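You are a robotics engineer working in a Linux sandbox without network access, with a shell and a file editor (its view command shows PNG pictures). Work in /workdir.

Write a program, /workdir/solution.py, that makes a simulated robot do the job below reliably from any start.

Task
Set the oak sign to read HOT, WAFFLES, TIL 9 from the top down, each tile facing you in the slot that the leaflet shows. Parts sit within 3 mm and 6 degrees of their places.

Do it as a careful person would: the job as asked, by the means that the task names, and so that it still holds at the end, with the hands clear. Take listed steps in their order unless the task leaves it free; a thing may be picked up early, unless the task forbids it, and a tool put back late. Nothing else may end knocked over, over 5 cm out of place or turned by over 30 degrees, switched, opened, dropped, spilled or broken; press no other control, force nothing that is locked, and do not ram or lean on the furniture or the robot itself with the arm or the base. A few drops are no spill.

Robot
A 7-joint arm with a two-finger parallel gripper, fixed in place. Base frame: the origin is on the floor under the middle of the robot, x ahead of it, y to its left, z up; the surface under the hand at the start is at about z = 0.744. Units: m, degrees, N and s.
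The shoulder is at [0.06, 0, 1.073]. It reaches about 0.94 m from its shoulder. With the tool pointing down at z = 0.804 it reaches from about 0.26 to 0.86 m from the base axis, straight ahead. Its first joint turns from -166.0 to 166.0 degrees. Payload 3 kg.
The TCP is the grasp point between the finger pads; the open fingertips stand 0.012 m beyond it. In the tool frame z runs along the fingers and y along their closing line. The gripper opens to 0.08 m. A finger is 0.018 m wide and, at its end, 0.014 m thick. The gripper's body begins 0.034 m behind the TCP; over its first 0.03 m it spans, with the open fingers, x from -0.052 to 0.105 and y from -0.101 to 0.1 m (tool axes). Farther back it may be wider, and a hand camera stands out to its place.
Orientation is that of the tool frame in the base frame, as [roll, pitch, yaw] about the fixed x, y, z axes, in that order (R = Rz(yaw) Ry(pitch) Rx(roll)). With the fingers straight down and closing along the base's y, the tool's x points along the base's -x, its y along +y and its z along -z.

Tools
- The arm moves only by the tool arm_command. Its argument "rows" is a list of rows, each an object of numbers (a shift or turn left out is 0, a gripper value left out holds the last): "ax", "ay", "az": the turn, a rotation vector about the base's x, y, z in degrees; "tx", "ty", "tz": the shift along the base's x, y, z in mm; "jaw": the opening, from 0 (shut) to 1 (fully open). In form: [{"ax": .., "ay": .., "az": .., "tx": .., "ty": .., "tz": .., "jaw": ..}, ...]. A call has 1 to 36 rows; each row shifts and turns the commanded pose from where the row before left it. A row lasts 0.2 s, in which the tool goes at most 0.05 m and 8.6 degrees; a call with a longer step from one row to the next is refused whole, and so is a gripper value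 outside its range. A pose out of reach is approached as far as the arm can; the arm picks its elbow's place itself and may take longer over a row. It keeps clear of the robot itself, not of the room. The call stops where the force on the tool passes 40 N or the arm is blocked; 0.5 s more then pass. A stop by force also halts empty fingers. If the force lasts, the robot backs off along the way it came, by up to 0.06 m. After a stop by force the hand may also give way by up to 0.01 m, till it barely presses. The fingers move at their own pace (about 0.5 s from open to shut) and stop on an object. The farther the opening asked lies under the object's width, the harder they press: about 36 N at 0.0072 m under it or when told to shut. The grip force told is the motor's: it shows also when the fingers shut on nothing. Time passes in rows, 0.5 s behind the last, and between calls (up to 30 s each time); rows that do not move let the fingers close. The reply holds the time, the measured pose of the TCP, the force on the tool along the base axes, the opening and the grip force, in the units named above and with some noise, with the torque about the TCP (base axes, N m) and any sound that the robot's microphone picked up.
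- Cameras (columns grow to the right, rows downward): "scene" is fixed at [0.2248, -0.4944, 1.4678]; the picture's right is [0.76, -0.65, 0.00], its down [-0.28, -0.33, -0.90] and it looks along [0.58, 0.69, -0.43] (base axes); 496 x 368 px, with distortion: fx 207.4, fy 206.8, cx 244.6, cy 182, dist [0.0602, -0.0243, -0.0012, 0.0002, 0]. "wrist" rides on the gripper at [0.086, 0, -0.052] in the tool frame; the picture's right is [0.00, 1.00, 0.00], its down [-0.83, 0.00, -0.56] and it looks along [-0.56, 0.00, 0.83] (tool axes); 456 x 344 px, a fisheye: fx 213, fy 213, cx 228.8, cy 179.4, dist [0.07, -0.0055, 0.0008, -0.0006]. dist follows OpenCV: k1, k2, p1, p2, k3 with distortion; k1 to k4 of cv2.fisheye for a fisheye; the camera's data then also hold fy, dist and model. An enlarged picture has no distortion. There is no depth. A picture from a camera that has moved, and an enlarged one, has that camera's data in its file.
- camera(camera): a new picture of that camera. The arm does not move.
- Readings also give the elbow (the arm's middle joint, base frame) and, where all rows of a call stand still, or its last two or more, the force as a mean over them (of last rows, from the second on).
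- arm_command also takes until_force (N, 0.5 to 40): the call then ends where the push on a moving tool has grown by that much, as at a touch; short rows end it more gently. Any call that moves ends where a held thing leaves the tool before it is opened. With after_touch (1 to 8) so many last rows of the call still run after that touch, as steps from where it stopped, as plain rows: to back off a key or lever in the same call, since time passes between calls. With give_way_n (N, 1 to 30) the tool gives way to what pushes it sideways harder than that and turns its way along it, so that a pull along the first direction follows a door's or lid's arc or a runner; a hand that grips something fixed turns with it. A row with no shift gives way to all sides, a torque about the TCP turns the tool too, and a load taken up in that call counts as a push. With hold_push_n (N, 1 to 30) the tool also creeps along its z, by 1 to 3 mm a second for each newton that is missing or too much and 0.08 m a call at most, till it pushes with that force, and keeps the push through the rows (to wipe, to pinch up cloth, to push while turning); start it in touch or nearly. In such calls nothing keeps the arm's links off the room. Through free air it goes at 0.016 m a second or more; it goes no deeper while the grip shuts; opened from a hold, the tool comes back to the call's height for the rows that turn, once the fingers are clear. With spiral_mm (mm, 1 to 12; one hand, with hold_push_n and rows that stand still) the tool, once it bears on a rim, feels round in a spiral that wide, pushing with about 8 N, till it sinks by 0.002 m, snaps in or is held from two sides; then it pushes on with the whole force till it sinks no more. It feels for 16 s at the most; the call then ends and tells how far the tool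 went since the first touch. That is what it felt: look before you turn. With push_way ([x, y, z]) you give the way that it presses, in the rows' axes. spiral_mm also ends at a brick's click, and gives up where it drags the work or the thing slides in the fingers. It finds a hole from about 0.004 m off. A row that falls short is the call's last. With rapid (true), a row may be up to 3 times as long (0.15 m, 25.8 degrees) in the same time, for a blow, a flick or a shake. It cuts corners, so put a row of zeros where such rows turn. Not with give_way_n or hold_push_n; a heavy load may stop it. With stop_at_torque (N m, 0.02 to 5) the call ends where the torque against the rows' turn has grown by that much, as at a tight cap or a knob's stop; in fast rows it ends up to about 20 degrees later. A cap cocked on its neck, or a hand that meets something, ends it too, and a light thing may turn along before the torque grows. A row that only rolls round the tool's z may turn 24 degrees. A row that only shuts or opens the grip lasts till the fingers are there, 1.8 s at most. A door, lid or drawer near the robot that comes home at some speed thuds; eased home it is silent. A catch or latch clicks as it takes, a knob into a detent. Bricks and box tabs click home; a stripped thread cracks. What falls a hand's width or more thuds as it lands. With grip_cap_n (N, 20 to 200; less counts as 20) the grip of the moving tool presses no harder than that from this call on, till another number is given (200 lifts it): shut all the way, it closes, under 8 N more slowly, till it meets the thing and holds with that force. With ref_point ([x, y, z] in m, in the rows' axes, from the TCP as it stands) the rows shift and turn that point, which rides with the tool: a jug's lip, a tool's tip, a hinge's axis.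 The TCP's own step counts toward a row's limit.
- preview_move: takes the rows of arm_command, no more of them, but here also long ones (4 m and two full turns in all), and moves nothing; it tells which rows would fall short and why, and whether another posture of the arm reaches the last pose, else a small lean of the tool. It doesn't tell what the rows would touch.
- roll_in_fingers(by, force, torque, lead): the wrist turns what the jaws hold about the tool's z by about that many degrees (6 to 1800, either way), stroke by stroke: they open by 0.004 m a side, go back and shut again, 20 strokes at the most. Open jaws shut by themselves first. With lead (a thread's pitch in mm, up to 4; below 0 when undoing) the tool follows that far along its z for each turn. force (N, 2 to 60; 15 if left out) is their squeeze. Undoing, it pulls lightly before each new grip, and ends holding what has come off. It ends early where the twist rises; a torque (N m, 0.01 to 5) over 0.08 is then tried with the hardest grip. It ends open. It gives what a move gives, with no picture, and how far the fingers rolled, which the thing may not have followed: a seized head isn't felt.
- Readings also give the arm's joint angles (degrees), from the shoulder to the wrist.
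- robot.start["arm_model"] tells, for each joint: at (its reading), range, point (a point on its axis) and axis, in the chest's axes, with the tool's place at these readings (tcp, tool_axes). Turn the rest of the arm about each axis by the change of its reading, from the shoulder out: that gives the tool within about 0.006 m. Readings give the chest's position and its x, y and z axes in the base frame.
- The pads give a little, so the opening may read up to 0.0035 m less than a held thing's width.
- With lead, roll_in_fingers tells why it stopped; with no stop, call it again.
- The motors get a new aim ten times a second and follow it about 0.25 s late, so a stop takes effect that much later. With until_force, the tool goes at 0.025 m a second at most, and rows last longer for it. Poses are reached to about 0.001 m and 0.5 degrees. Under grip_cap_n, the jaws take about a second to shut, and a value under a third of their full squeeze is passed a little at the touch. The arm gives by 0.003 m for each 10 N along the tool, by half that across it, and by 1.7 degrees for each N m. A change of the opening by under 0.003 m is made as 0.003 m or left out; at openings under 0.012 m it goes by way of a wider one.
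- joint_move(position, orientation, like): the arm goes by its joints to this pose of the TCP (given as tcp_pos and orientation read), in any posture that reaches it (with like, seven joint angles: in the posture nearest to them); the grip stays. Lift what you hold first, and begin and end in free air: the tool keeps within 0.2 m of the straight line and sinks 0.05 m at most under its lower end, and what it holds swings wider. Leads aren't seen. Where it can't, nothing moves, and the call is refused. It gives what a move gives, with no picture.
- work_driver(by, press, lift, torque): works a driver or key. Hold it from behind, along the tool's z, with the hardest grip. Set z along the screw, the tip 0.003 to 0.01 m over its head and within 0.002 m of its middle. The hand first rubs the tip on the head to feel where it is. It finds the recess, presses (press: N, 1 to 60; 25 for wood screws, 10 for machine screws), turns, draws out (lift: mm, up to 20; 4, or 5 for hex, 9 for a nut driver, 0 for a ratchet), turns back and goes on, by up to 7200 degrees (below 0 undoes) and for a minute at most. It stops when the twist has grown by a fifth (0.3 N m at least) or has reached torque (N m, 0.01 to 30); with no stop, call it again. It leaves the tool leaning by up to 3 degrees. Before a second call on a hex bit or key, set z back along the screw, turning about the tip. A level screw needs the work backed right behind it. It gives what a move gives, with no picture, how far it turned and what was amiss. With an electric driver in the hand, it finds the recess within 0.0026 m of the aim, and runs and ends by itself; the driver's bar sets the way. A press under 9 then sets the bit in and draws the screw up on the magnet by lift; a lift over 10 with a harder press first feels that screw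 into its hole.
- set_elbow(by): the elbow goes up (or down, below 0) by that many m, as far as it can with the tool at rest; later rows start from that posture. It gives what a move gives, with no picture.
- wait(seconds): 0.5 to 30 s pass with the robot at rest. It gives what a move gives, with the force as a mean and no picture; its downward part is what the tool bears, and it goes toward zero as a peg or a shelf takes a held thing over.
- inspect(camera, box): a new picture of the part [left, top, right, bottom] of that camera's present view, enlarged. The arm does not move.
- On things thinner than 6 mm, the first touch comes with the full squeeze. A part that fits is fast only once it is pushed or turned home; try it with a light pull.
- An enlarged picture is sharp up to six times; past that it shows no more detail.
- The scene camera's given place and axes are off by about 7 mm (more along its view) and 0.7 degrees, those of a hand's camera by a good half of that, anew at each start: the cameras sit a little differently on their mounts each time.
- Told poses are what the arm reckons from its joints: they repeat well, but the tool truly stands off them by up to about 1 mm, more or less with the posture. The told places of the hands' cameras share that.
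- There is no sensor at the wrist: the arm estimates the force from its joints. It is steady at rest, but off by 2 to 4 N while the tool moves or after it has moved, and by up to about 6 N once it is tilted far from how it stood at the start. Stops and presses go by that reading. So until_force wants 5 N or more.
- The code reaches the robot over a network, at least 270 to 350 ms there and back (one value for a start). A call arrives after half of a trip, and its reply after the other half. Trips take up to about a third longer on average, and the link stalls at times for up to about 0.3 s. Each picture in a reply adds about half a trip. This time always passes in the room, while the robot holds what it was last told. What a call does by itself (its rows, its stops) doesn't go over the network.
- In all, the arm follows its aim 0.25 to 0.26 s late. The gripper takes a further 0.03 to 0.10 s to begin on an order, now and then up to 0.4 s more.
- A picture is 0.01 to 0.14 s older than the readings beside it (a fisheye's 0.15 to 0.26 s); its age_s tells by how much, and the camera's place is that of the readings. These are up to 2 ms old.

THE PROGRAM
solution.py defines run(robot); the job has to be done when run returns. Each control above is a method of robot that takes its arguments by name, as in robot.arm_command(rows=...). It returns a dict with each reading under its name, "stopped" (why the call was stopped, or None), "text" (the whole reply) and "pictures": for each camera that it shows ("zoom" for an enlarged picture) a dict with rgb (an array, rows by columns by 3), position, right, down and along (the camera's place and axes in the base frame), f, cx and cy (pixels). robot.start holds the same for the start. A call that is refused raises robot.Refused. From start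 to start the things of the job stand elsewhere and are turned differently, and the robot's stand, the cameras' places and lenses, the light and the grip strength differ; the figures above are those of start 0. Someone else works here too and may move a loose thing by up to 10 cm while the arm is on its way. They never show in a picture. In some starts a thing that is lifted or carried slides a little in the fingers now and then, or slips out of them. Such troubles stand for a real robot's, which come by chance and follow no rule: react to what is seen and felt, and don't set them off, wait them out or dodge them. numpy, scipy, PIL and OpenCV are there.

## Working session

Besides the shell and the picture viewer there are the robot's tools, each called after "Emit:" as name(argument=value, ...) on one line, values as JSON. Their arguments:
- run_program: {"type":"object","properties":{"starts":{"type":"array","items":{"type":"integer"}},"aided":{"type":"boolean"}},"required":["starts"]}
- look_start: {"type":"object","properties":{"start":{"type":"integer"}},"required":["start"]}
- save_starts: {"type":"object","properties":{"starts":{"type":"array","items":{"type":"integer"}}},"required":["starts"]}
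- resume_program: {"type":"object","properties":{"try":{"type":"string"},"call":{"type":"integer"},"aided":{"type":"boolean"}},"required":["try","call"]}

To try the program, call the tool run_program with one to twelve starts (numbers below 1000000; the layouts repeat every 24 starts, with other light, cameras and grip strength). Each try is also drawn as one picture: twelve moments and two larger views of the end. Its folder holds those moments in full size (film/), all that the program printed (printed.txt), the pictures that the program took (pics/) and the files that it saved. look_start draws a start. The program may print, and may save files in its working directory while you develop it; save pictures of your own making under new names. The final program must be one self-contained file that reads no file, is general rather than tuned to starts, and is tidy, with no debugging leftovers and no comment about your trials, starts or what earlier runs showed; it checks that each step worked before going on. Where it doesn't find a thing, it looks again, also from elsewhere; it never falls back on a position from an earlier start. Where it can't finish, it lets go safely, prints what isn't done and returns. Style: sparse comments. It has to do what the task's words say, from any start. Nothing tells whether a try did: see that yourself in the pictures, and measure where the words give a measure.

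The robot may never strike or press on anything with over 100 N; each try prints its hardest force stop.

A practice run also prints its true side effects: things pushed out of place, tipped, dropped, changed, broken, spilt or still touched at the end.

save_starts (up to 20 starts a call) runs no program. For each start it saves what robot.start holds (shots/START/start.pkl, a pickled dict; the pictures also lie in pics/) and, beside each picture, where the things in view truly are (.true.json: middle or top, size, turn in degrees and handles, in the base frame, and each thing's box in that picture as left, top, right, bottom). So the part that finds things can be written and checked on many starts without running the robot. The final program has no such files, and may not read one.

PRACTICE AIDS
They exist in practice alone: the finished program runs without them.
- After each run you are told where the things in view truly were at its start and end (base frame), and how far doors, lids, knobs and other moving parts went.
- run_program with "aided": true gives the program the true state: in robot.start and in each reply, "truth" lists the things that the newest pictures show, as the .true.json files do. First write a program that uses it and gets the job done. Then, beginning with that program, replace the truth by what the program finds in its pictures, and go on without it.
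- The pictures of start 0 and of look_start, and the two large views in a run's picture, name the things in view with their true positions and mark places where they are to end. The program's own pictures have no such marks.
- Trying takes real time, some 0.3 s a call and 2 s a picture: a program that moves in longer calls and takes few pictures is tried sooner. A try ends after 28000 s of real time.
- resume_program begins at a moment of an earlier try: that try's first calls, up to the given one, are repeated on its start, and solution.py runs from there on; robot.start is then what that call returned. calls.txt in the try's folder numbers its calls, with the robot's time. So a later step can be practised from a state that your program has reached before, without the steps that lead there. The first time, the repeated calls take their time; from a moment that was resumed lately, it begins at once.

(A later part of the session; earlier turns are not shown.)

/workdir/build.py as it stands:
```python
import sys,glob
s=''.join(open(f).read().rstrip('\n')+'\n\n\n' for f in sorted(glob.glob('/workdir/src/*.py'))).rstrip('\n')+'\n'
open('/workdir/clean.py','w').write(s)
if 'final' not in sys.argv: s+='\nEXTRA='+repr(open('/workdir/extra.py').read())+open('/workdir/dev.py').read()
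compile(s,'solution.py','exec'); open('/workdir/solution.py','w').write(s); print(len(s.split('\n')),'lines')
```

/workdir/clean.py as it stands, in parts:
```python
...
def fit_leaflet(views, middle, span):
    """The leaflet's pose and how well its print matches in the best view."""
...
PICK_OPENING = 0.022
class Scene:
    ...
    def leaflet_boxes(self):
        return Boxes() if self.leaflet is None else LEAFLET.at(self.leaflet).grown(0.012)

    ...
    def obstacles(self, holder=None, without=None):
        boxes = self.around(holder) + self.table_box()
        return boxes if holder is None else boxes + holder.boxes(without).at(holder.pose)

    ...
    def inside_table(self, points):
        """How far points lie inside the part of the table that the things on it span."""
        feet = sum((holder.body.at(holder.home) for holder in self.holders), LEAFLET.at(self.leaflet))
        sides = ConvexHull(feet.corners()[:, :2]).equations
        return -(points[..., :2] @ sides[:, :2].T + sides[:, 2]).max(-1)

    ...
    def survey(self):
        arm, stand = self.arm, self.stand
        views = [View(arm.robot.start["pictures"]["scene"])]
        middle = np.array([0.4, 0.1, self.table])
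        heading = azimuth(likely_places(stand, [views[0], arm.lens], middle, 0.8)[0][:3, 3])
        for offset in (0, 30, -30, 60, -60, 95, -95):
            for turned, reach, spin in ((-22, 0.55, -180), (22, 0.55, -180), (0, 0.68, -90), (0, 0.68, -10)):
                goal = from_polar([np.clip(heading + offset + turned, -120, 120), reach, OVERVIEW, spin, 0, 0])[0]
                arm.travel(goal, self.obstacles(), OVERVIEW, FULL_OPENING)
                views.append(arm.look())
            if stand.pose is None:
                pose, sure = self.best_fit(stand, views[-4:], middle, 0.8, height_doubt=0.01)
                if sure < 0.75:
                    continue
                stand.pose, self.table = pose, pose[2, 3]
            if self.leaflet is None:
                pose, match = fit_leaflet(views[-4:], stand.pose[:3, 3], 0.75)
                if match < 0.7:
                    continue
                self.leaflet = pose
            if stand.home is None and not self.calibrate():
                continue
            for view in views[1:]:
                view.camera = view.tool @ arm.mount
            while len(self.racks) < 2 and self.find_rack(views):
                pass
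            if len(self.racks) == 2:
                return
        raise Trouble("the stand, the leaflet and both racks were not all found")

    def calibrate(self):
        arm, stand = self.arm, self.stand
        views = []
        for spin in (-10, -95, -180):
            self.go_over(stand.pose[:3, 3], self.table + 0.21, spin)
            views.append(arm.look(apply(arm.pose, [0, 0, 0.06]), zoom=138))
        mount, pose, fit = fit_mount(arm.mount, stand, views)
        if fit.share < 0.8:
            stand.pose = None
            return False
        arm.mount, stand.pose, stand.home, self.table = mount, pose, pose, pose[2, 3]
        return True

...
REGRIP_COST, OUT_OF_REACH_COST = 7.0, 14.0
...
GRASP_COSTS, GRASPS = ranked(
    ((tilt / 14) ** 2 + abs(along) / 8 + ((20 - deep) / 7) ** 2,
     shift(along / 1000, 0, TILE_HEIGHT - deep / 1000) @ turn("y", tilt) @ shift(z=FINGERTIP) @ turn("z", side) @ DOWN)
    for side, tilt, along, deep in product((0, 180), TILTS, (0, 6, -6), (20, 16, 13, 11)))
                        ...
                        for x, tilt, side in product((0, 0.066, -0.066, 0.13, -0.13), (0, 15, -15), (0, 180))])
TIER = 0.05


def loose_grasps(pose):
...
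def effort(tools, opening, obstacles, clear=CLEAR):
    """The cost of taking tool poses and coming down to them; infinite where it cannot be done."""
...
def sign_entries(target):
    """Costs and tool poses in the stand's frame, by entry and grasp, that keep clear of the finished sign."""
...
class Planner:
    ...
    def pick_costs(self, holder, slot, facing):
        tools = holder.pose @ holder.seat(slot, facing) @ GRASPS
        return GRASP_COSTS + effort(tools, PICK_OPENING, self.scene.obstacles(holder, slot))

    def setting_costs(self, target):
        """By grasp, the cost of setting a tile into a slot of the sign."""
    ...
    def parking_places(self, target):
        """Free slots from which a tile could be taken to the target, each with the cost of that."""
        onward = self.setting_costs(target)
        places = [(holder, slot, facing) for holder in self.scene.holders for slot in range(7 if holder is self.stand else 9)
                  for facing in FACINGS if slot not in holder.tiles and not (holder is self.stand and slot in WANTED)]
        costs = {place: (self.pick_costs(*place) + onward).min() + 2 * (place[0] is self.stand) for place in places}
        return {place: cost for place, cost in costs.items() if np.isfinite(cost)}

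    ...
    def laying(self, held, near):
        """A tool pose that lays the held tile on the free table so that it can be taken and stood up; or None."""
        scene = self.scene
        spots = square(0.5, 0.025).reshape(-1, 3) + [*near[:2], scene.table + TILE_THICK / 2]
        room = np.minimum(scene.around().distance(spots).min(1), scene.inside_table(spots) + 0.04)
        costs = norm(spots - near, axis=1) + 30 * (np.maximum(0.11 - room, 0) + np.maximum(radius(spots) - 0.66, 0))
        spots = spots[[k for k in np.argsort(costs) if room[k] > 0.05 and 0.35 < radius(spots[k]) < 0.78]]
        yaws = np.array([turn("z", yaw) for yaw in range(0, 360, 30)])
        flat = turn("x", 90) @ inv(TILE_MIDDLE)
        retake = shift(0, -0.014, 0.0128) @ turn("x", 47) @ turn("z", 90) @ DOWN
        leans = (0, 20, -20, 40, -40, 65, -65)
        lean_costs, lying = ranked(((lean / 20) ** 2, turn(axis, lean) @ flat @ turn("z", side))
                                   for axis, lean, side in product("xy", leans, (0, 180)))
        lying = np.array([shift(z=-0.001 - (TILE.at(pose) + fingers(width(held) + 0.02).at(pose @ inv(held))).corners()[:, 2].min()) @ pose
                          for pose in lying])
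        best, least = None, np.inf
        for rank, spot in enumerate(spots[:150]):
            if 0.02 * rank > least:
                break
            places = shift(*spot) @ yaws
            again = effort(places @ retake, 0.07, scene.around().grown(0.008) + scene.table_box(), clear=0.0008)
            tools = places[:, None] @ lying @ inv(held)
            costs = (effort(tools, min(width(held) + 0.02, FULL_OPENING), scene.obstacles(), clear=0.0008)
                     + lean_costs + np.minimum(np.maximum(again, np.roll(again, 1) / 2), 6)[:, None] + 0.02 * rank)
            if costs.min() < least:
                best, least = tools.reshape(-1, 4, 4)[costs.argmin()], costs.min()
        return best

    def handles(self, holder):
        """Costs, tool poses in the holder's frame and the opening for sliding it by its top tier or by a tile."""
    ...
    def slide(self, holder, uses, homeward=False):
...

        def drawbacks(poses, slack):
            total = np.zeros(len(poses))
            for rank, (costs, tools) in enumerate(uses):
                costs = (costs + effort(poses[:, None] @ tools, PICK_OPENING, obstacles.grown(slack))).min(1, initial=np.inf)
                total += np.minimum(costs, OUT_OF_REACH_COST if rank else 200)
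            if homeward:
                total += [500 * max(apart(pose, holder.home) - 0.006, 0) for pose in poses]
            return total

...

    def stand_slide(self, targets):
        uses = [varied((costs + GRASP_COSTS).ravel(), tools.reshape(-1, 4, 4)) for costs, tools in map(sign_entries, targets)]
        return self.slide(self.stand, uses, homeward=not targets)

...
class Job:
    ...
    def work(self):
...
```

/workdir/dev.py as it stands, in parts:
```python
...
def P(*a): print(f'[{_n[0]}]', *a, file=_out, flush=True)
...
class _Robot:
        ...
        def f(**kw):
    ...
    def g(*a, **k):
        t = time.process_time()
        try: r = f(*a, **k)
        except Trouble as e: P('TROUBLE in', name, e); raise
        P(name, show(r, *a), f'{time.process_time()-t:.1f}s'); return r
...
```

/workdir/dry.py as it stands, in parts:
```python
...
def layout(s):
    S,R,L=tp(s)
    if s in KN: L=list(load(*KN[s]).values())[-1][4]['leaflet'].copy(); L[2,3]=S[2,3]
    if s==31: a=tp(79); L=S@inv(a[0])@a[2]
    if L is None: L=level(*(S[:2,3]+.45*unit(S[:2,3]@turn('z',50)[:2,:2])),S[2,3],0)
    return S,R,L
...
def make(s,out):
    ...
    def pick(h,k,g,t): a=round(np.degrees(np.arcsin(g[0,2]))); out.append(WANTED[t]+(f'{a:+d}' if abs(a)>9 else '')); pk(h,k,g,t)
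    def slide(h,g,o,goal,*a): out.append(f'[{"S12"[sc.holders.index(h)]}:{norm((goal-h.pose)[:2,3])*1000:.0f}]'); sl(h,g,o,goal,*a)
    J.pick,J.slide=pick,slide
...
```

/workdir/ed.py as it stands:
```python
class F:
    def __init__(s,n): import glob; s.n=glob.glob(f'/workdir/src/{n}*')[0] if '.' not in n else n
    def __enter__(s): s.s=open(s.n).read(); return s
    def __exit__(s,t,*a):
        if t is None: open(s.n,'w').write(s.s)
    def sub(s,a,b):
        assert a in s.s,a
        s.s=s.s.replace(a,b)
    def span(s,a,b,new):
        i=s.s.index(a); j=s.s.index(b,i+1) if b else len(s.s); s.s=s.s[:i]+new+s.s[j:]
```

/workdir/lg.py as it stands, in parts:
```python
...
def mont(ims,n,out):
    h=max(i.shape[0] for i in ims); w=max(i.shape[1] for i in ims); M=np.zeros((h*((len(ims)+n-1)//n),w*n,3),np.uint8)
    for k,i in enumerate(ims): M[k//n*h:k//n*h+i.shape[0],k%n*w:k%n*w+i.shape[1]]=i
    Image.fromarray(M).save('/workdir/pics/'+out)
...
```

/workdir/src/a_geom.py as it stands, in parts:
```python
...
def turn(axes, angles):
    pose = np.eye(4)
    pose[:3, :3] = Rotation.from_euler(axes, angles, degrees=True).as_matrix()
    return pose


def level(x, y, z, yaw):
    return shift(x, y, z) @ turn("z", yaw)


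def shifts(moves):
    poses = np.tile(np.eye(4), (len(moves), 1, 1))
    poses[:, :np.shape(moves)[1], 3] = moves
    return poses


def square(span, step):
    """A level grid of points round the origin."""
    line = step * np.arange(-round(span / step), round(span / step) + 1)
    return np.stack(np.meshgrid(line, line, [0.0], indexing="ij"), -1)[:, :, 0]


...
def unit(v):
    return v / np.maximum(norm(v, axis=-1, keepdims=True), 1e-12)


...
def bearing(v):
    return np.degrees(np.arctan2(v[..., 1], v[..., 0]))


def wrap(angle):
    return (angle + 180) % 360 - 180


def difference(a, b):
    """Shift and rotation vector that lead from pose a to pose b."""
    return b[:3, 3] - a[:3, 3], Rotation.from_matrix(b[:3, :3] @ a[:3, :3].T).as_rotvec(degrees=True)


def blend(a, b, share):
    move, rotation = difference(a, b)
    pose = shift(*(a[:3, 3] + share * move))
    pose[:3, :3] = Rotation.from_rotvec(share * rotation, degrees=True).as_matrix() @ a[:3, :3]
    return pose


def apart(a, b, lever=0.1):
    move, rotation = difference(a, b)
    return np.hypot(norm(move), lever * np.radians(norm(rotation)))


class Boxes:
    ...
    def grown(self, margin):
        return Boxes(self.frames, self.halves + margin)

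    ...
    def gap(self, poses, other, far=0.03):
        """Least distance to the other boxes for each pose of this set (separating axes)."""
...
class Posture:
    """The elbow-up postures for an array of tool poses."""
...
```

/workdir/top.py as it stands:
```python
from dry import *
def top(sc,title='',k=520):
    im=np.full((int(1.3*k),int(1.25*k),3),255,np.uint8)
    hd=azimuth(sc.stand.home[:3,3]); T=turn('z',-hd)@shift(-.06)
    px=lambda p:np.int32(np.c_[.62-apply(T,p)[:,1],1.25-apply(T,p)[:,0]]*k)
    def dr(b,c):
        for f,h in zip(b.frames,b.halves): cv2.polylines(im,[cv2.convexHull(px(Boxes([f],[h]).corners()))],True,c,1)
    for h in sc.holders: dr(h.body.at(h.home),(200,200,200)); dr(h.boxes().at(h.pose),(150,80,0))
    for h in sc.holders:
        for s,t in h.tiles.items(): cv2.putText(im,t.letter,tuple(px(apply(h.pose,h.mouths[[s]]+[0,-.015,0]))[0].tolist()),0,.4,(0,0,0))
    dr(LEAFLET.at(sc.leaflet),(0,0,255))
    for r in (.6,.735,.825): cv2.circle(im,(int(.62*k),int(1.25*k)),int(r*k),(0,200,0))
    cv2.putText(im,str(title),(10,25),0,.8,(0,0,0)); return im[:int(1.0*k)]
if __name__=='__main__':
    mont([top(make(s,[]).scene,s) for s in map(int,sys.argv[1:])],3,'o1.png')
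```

```bash
cd /workdir && python - <<'E'
from ed import F
with F('e') as f:
    f.span("        def drawbacks(poses, slack):","    def stand_slide",'''        def drawbacks(poses, total, slack=0.0, limit=np.inf):
            if homeward:
                total = total + [500 * max(apart(pose, holder.home) - 0.006, 0) for pose in poses]
            for rank, (costs, tools) in enumerate(uses):
                hopeful = total < limit
                costs = costs - costs.min(initial=OUT_OF_REACH_COST)
                costs = costs + effort(poses[hopeful, None] @ tools, PICK_OPENING, obstacles.grown(slack))
                total[hopeful] += np.minimum(costs.min(1, initial=np.inf), OUT_OF_REACH_COST if rank else 200)
            return total

        least = drawbacks(holder.pose[None], np.zeros(1))[0] - (6 if heavy else 4)
        grip_costs, grips, opening = self.handles(holder)
        grip_costs = grip_costs + effort(holder.pose @ grips, opening, obstacles)
        if least <= 0 or not np.isfinite(grip_costs).any():
            return None
        moves = shifts((square(0.084, 0.012) if heavy or homeward else square(0.15, 0.015)).reshape(-1, 3))
        turns = np.array([turn("z", yaw) for yaw in (range(-27, 28, 9) if heavy else [0])])
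        goals = (moves[:, None] @ (holder.home if homeward else holder.pose) @ turns).reshape(-1, 4, 4)
        room = min(holder.body.gap(holder.pose[None], others)[0] - 0.001, 0.008)
        goals = goals[(holder.body.gap(goals, others) >= room) & (scene.inside_table(goals[:, :3, 3]) > 0.02)]
        ways = (goals - holder.pose)[:, :3, 3]
        swings = FRICTION_RADIUS * np.radians(wrap(bearing(goals[:, :3, 0]) - bearing(holder.pose[:3, 0])))
        lengths = np.hypot(norm(ways, axis=1), swings)
        costs = drawbacks(goals, (60 if heavy else 15) * lengths, 0.006, least)
        best = None
        for k in np.argsort(costs):
            if costs[k] >= least:
                break
            poses = np.array([blend(holder.pose, goals[k], share) for share in (0.25, 0.5, 0.75, 1)])
            twist = np.cross(grips[:, :3, 3] @ holder.pose[:3, :3].T, ways[k])[:, 2] - FRICTION_RADIUS * swings[k]
            total = (costs[k] + grip_costs + (twist / (0.05 * lengths[k] + 1e-9)) ** 2
                     + effort(poses[:, None] @ grips, opening, obstacles).max(0))
            if total.min() < least and holder.body.gap(poses, others).min() >= room:
                best, least = (grips[total.argmin()], opening, goals[k]), total.min()
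        return best

''')
    f.sub("TIER = 0.05\n","TIER = 0.05\nFRICTION_RADIUS = 0.1  # at which the table's drag acts on the stand as it turns\n")
with F('d') as f:
    f.sub("grown(0.012)","grown(0.008)")
    f.span("            if self.leaflet is None:\n                pose, match","            while len(self.racks)",'''            if not self.find_leaflet(views[-4:]) or not (stand.home is not None or self.calibrate()):
                continue
            for view in views[1:]:
                view.camera = view.tool @ arm.mount
            self.find_leaflet(views[1:])
''')
    f.sub("    def calibrate(self):",'''    def find_leaflet(self, views):
        middle, span = (self.stand.pose, 0.75) if self.leaflet is None else (self.leaflet, 0.15)
        pose, match = fit_leaflet(views, np.r_[middle[:2, 3], self.table], span)
        if match > 0.7:
            self.leaflet = pose
        return self.leaflet is not None

    def calibrate(self):''')
with F('dry.py') as f:
    f.sub("    if L is None:","    if s==5: L=level(*(S[:2,3]+.4*unit(S[:2,3])),S[2,3],bearing(S[:3,3])-90)\n    if L is None:")
E
python build.py && cat > dryall.sh <<'E'
OMP_NUM_THREADS=1 timeout 550 python dry.py 0 1 25 2 3 4 5 101 30 79 31 8 9 33 > d1.txt 2>&1 &
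OMP_NUM_THREADS=1 timeout 550 python dry.py 57 10 11 12 13 38 39 16 41 18 19 20 21 46 23 > d2.txt 2>&1; wait; cat d1.txt d2.txt
E
sh dryall.sh
```

```text
1782 lines
0 [1:120] H T O L F A E W F S L [1:120] I 9 T | missing [] off [0, 0, 0] 380s cpu 12
1 H O T A E F S F W L I L T 9 | missing [] off [0, 0, 0] 288s cpu 8
25 H O T A E F F L S W I L T 9 | missing [] off [0, 0, 0] 287s cpu 8
2 [1:128] H T O L F A E F W S L [1:128] I 9 T | missing [] off [0, 0, 0] 394s cpu 11
3 [S:51] [2:34] T H O L W F A S E F 9 T L I [2:34] [S:51] | missing [] off [0, 0, 0] 361s cpu 15
4 [S:49] O [1:91] H T A E F F L S W L I T 9 [1:91] [S:49] | missing [] off [0, 0, 0] 339s cpu 14
5 [1:109] H O T A E F F S L W I L T 9 [1:109] | missing [] off [0, 0, 0] 346s cpu 9
101 [S:102] [2:108] T O H W S L F A E F 9 T L I [2:108] [S:102] | missing [] off [0, 0, 0] 384s cpu 17
30 [S:85] [2:96] T [1:76] H O L W F S A E F The 9 or its slot is out of reach. L T [1:76] I [2:96] [S:85] | missing [19] off [0, 0, 0] 398s cpu 16
79 The H or its slot is out of reach. O T The A or its slot is out of reach. The F or its slot is out of reach. The L or its slot is out of reach. The E or its slot is out of reach. S W I-23 9 T | missing [2, 8, 9, 10, 11, 12, 17] off [0, 0, 0] 153s cpu 13
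31 H O T A E F S+16 F W L I L T 9 | missing [] off [0, 0, 0] 310s cpu 7
8 [1:87] H T O L F A E F W S L [1:87] I 9 T | missing [] off [0, 0, 0] 347s cpu 9
9 O H T A E F F S L W I L T 9 | missing [] off [0, 0, 0] 317s cpu 8
33 [S:91] [1:75] H T O L F W A S E F L 9 I T [1:75] [S:91] | missing [] off [0, 0, 0] 408s cpu 12
57 [1:54] H O T A E F F L S W I L T 9 [1:54] | missing [] off [0, 0, 0] 345s cpu 12
10 T H O L W F A S+16 E F 9 L T I | missing [] off [0, 0, 0] 404s cpu 11
11 [1:76] H [2:30] T O L W F S F A E L 9 [1:76] I T [2:30] | missing [] off [0, 0, 0] 411s cpu 12
12 [S:49] [2:34] T H O L F W A E S F 9 L T I [2:34] [S:49] | missing [] off [0, 0, 0] 353s cpu 12
13 O T H S F E W A F L T I 9 L | missing [] off [0, 0, 0] 297s cpu 8
38 [S:72] [1:81] H T O L F A W E F S L 9 [1:81] I T [S:72] | missing [] off [0, 0, 0] 370s cpu 18
39 T H O W-16 L S F F E A 9 L T I | missing [] off [0, 0, 0] 356s cpu 9
16 [S:48] [2:54] T+16 [1:47] H O L W S+23 F F E A 9 L [2:54] T [1:47] I [S:48] | missing [] off [0, 0, 0] 436s cpu 16
41 [S:65] [2:75] T [1:67] H O L F W A S E F 9 L T I [2:75] [1:67] [S:65] | missing [] off [0, 0, 0] 403s cpu 14
18 [S:24] [2:76] T+16 [1:81] H O L F W A S+23 E F 9 L T I [2:76] [1:81] [S:24] | missing [] off [0, 0, 0] 428s cpu 19
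19 [1:85] H [2:47] T O L F W-16 A E F S L 9 [1:85] I T [2:47] | missing [] off [0, 0, 0] 376s cpu 10
20 T H O L F W A S E F 9 L T I | missing [] off [0, 0, 0] 336s cpu 7
21 [1:90] H O T A F E L F S W L I T 9 [1:90] | missing [] off [0, 0, 0] 321s cpu 8
46 [S:80] T H O-23 L W F S A E F 9 L T I [S:80] | missing [] off [0, 0, 0] 485s cpu 14
23 [S:85] H T O L F W A S E F L 9 I T [S:85] | missing [] off [0, 0, 0] 389s cpu 12
```

```bash
cd /workdir && cat > t7.py <<'E'
from top import *
J=make(30,[]); f=J.fetch; ims=[top(J.scene)]
def fetch(m):
    h,s,t=m[0]
    if t==19:
        p=J.plan.pick_costs(h,s,1); q=J.plan.setting_costs(t); print(np.isfinite(p).sum(),np.isfinite(q).sum(),len(J.plan.parking_places(t))); ims.append(top(J.scene))
        c,T=sign_entries(t); T=J.stand.pose@T[np.isfinite(c)]; P=Posture(T); print(P.stretch.min(),P.possible.sum())
        for n,c in (('p',p),('q',q)): print(n,{(int(np.sign(g[0,0])),round(np.degrees(np.arcsin(g[0,2])))) for g in GRASPS[np.isfinite(c)]})
        print([(h.name,s,f) for h,s,f in J.plan.parking_places(t)])
    f(m)
J.fetch=fetch; J.work(); mont(ims,2,'o1.png')
E
python t7.py
```

```text
0 19 28
0.4471981212352847 30
p set()
q {(-1, 8), (1, -8), (1, 8), (-1, 0), (1, 0)}
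[('stand', 0, 1), ('stand', 0, -1), ('stand', 1, 1), ('stand', 1, -1), ('stand', 5, 1), ('stand', 5, -1), ('stand', 6, 1), ('stand', 6, -1), ('rack', 0, 1), ('rack', 0, -1), ('rack', 1, 1), ('rack', 1, -1), ('rack', 2, 1), ('rack', 2, -1), ('rack', 3, 1), ('rack', 3, -1), ('rack', 4, 1), ('rack', 4, -1), ('rack', 6, 1), ('rack', 6, -1), ('rack', 0, 1), ('rack', 0, -1), ('rack', 2, 1), ('rack', 2, -1), ('rack', 3, 1), ('rack', 3, -1), ('rack', 5, 1), ('rack', 5, -1)]
The 9 or its slot is out of reach.
```

View /workdir/pics/o1.png

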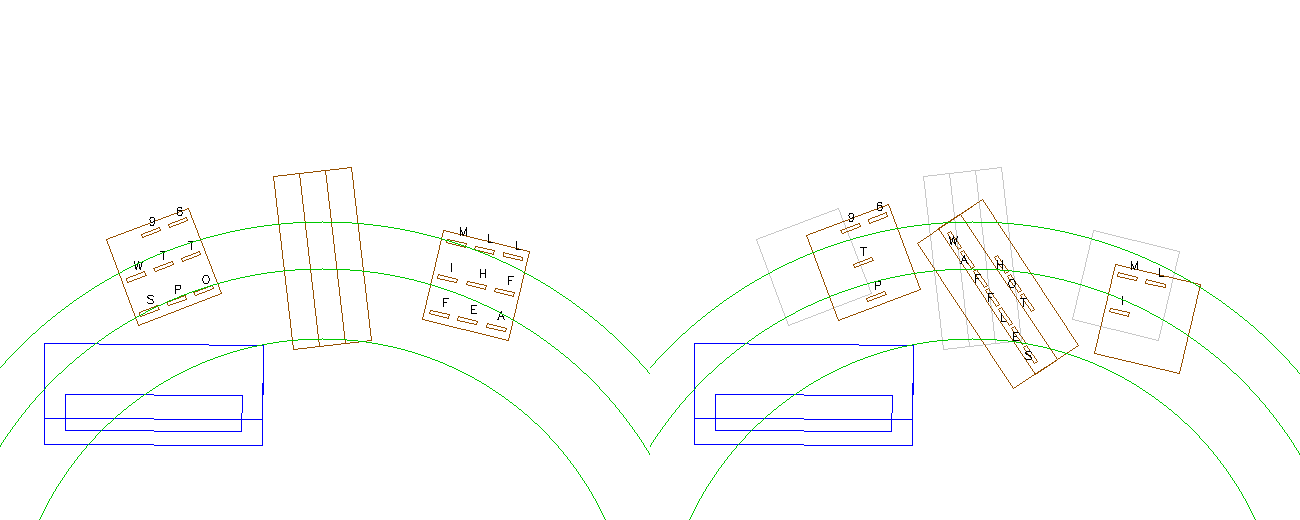

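```bash
cd /workdir && python - <<'E'
from ed import F
with F('e') as f:
    f.sub("(range(-27, 28, 9) if heavy else [0])","range(-27, 28, 9 if heavy else 27)")
    f.sub("FRICTION_RADIUS = 0.1  # at which the table's drag acts on the stand as it turns\n","")
    f.sub("        ways = (goals - holder.pose)[:, :3, 3]\n","        lever = 0.55 * norm(holder.body.halves[-1, :2])  # of the table's drag against a turn\n        ways = (goals - holder.pose)[:, :3, 3]\n")
    f.sub("FRICTION_RADIUS","lever")
with F('dry.py') as f:
    f.sub("*1000:.0f}]","*1000:.0f}/{difference(h.pose,goal)[1][2]:.0f}]")
E
python build.py && sh dryall.sh | grep '\[[S12]:'
```

```text
1782 lines
0 [1:106/-27] H T O L F A E W F S L [1:106/27] I 9 T | missing [] off [0, 0, 0] 395s cpu 13
25 [1:30/27] H O T A E F F L S W I L T 9 [1:30/-27] | missing [] off [0, 0, 0] 324s cpu 9
2 [1:109/-27] H T O L F A E F W S L [1:109/27] I 9 T | missing [] off [0, 0, 0] 399s cpu 11
3 [S:51/9] [2:34/-27] T H O L W F A S E F 9 T L I [2:34/27] [S:51/-9] | missing [] off [0, 0, 0] 350s cpu 16
4 [S:49/9] O [1:91/-27] H T A E F F L S W L I T 9 [1:91/27] [S:49/-9] | missing [] off [0, 0, 0] 333s cpu 14
5 [1:91/27] H O T A E F F S L W I L T 9 [1:91/-27] | missing [] off [0, 0, 0] 341s cpu 10
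101 [S:102/9] [2:96/27] T O H W S L F A E F 9 T L I [2:96/-27] [S:102/-9] | missing [] off [0, 0, 0] 374s cpu 17
30 [S:85/27] [2:85/27] [2:30/27] T [1:81/27] H O L W F S A E F 9 L T [1:81/-27] I [2:78/-54] [S:85/-27] | missing [] off [0, 0, 11] 413s cpu 16
8 [1:75/-27] H T O L F A E F W S L [1:75/27] I 9 T | missing [] off [0, 0, 0] 346s cpu 11
33 [S:91/-9] [1:60/-27] H T O L F W A S E F L 9 I T [1:60/27] [S:91/9] | missing [] off [0, 0, 0] 423s cpu 12
57 [1:54/27] H O T A E F F L S W I L T 9 [1:54/-27] | missing [] off [0, 0, 0] 358s cpu 13
11 [1:76/0] H [2:15/-27] T O L W F S F A E L 9 [1:76/0] I T [2:15/27] | missing [] off [0, 0, 0] 407s cpu 13
12 [S:49/-18] [2:54/27] T H O L F W A E S F 9 L T I [2:54/-27] [S:49/18] | missing [] off [0, 0, 0] 357s cpu 12
38 [S:72/27] [1:81/0] H T O L F A W E F S L 9 [1:81/0] I T [S:72/-27] | missing [] off [0, 0, 0] 370s cpu 19
16 [S:48/-27] [2:62/-27] T [1:34/-27] H O L W S+23 F F E A 9 L [2:62/27] T [1:34/27] I [S:48/27] | missing [] off [0, 0, 0] 379s cpu 17
41 [S:65/0] [2:67/-27] T [1:62/27] H O L F W A S E F 9 L T I [2:67/27] [1:62/-27] [S:65/0] | missing [] off [0, 0, 0] 407s cpu 16
18 [S:24/-27] [2:76/0] T+16 [1:81/0] H O L F W A S+23 E F 9 L T I [2:76/0] [1:81/0] [S:24/27] | missing [] off [0, 0, 0] 428s cpu 19
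19 [1:85/0] H [2:47/0] T O L F W-16 A E F S L 9 [1:85/0] I T [2:47/0] | missing [] off [0, 0, 0] 376s cpu 12
21 [1:90/-27] H O T A F E L F S W L I T 9 [1:90/27] | missing [] off [0, 0, 0] 314s cpu 8
46 [S:80/0] T H O-23 L W F S A E F 9 L T I [S:80/0] | missing [] off [0, 0, 0] 485s cpu 11
23 [S:85/0] H T O L F W A S E F L 9 I T [S:85/-0] | missing [] off [0, 0, 0] 389s cpu 10
```

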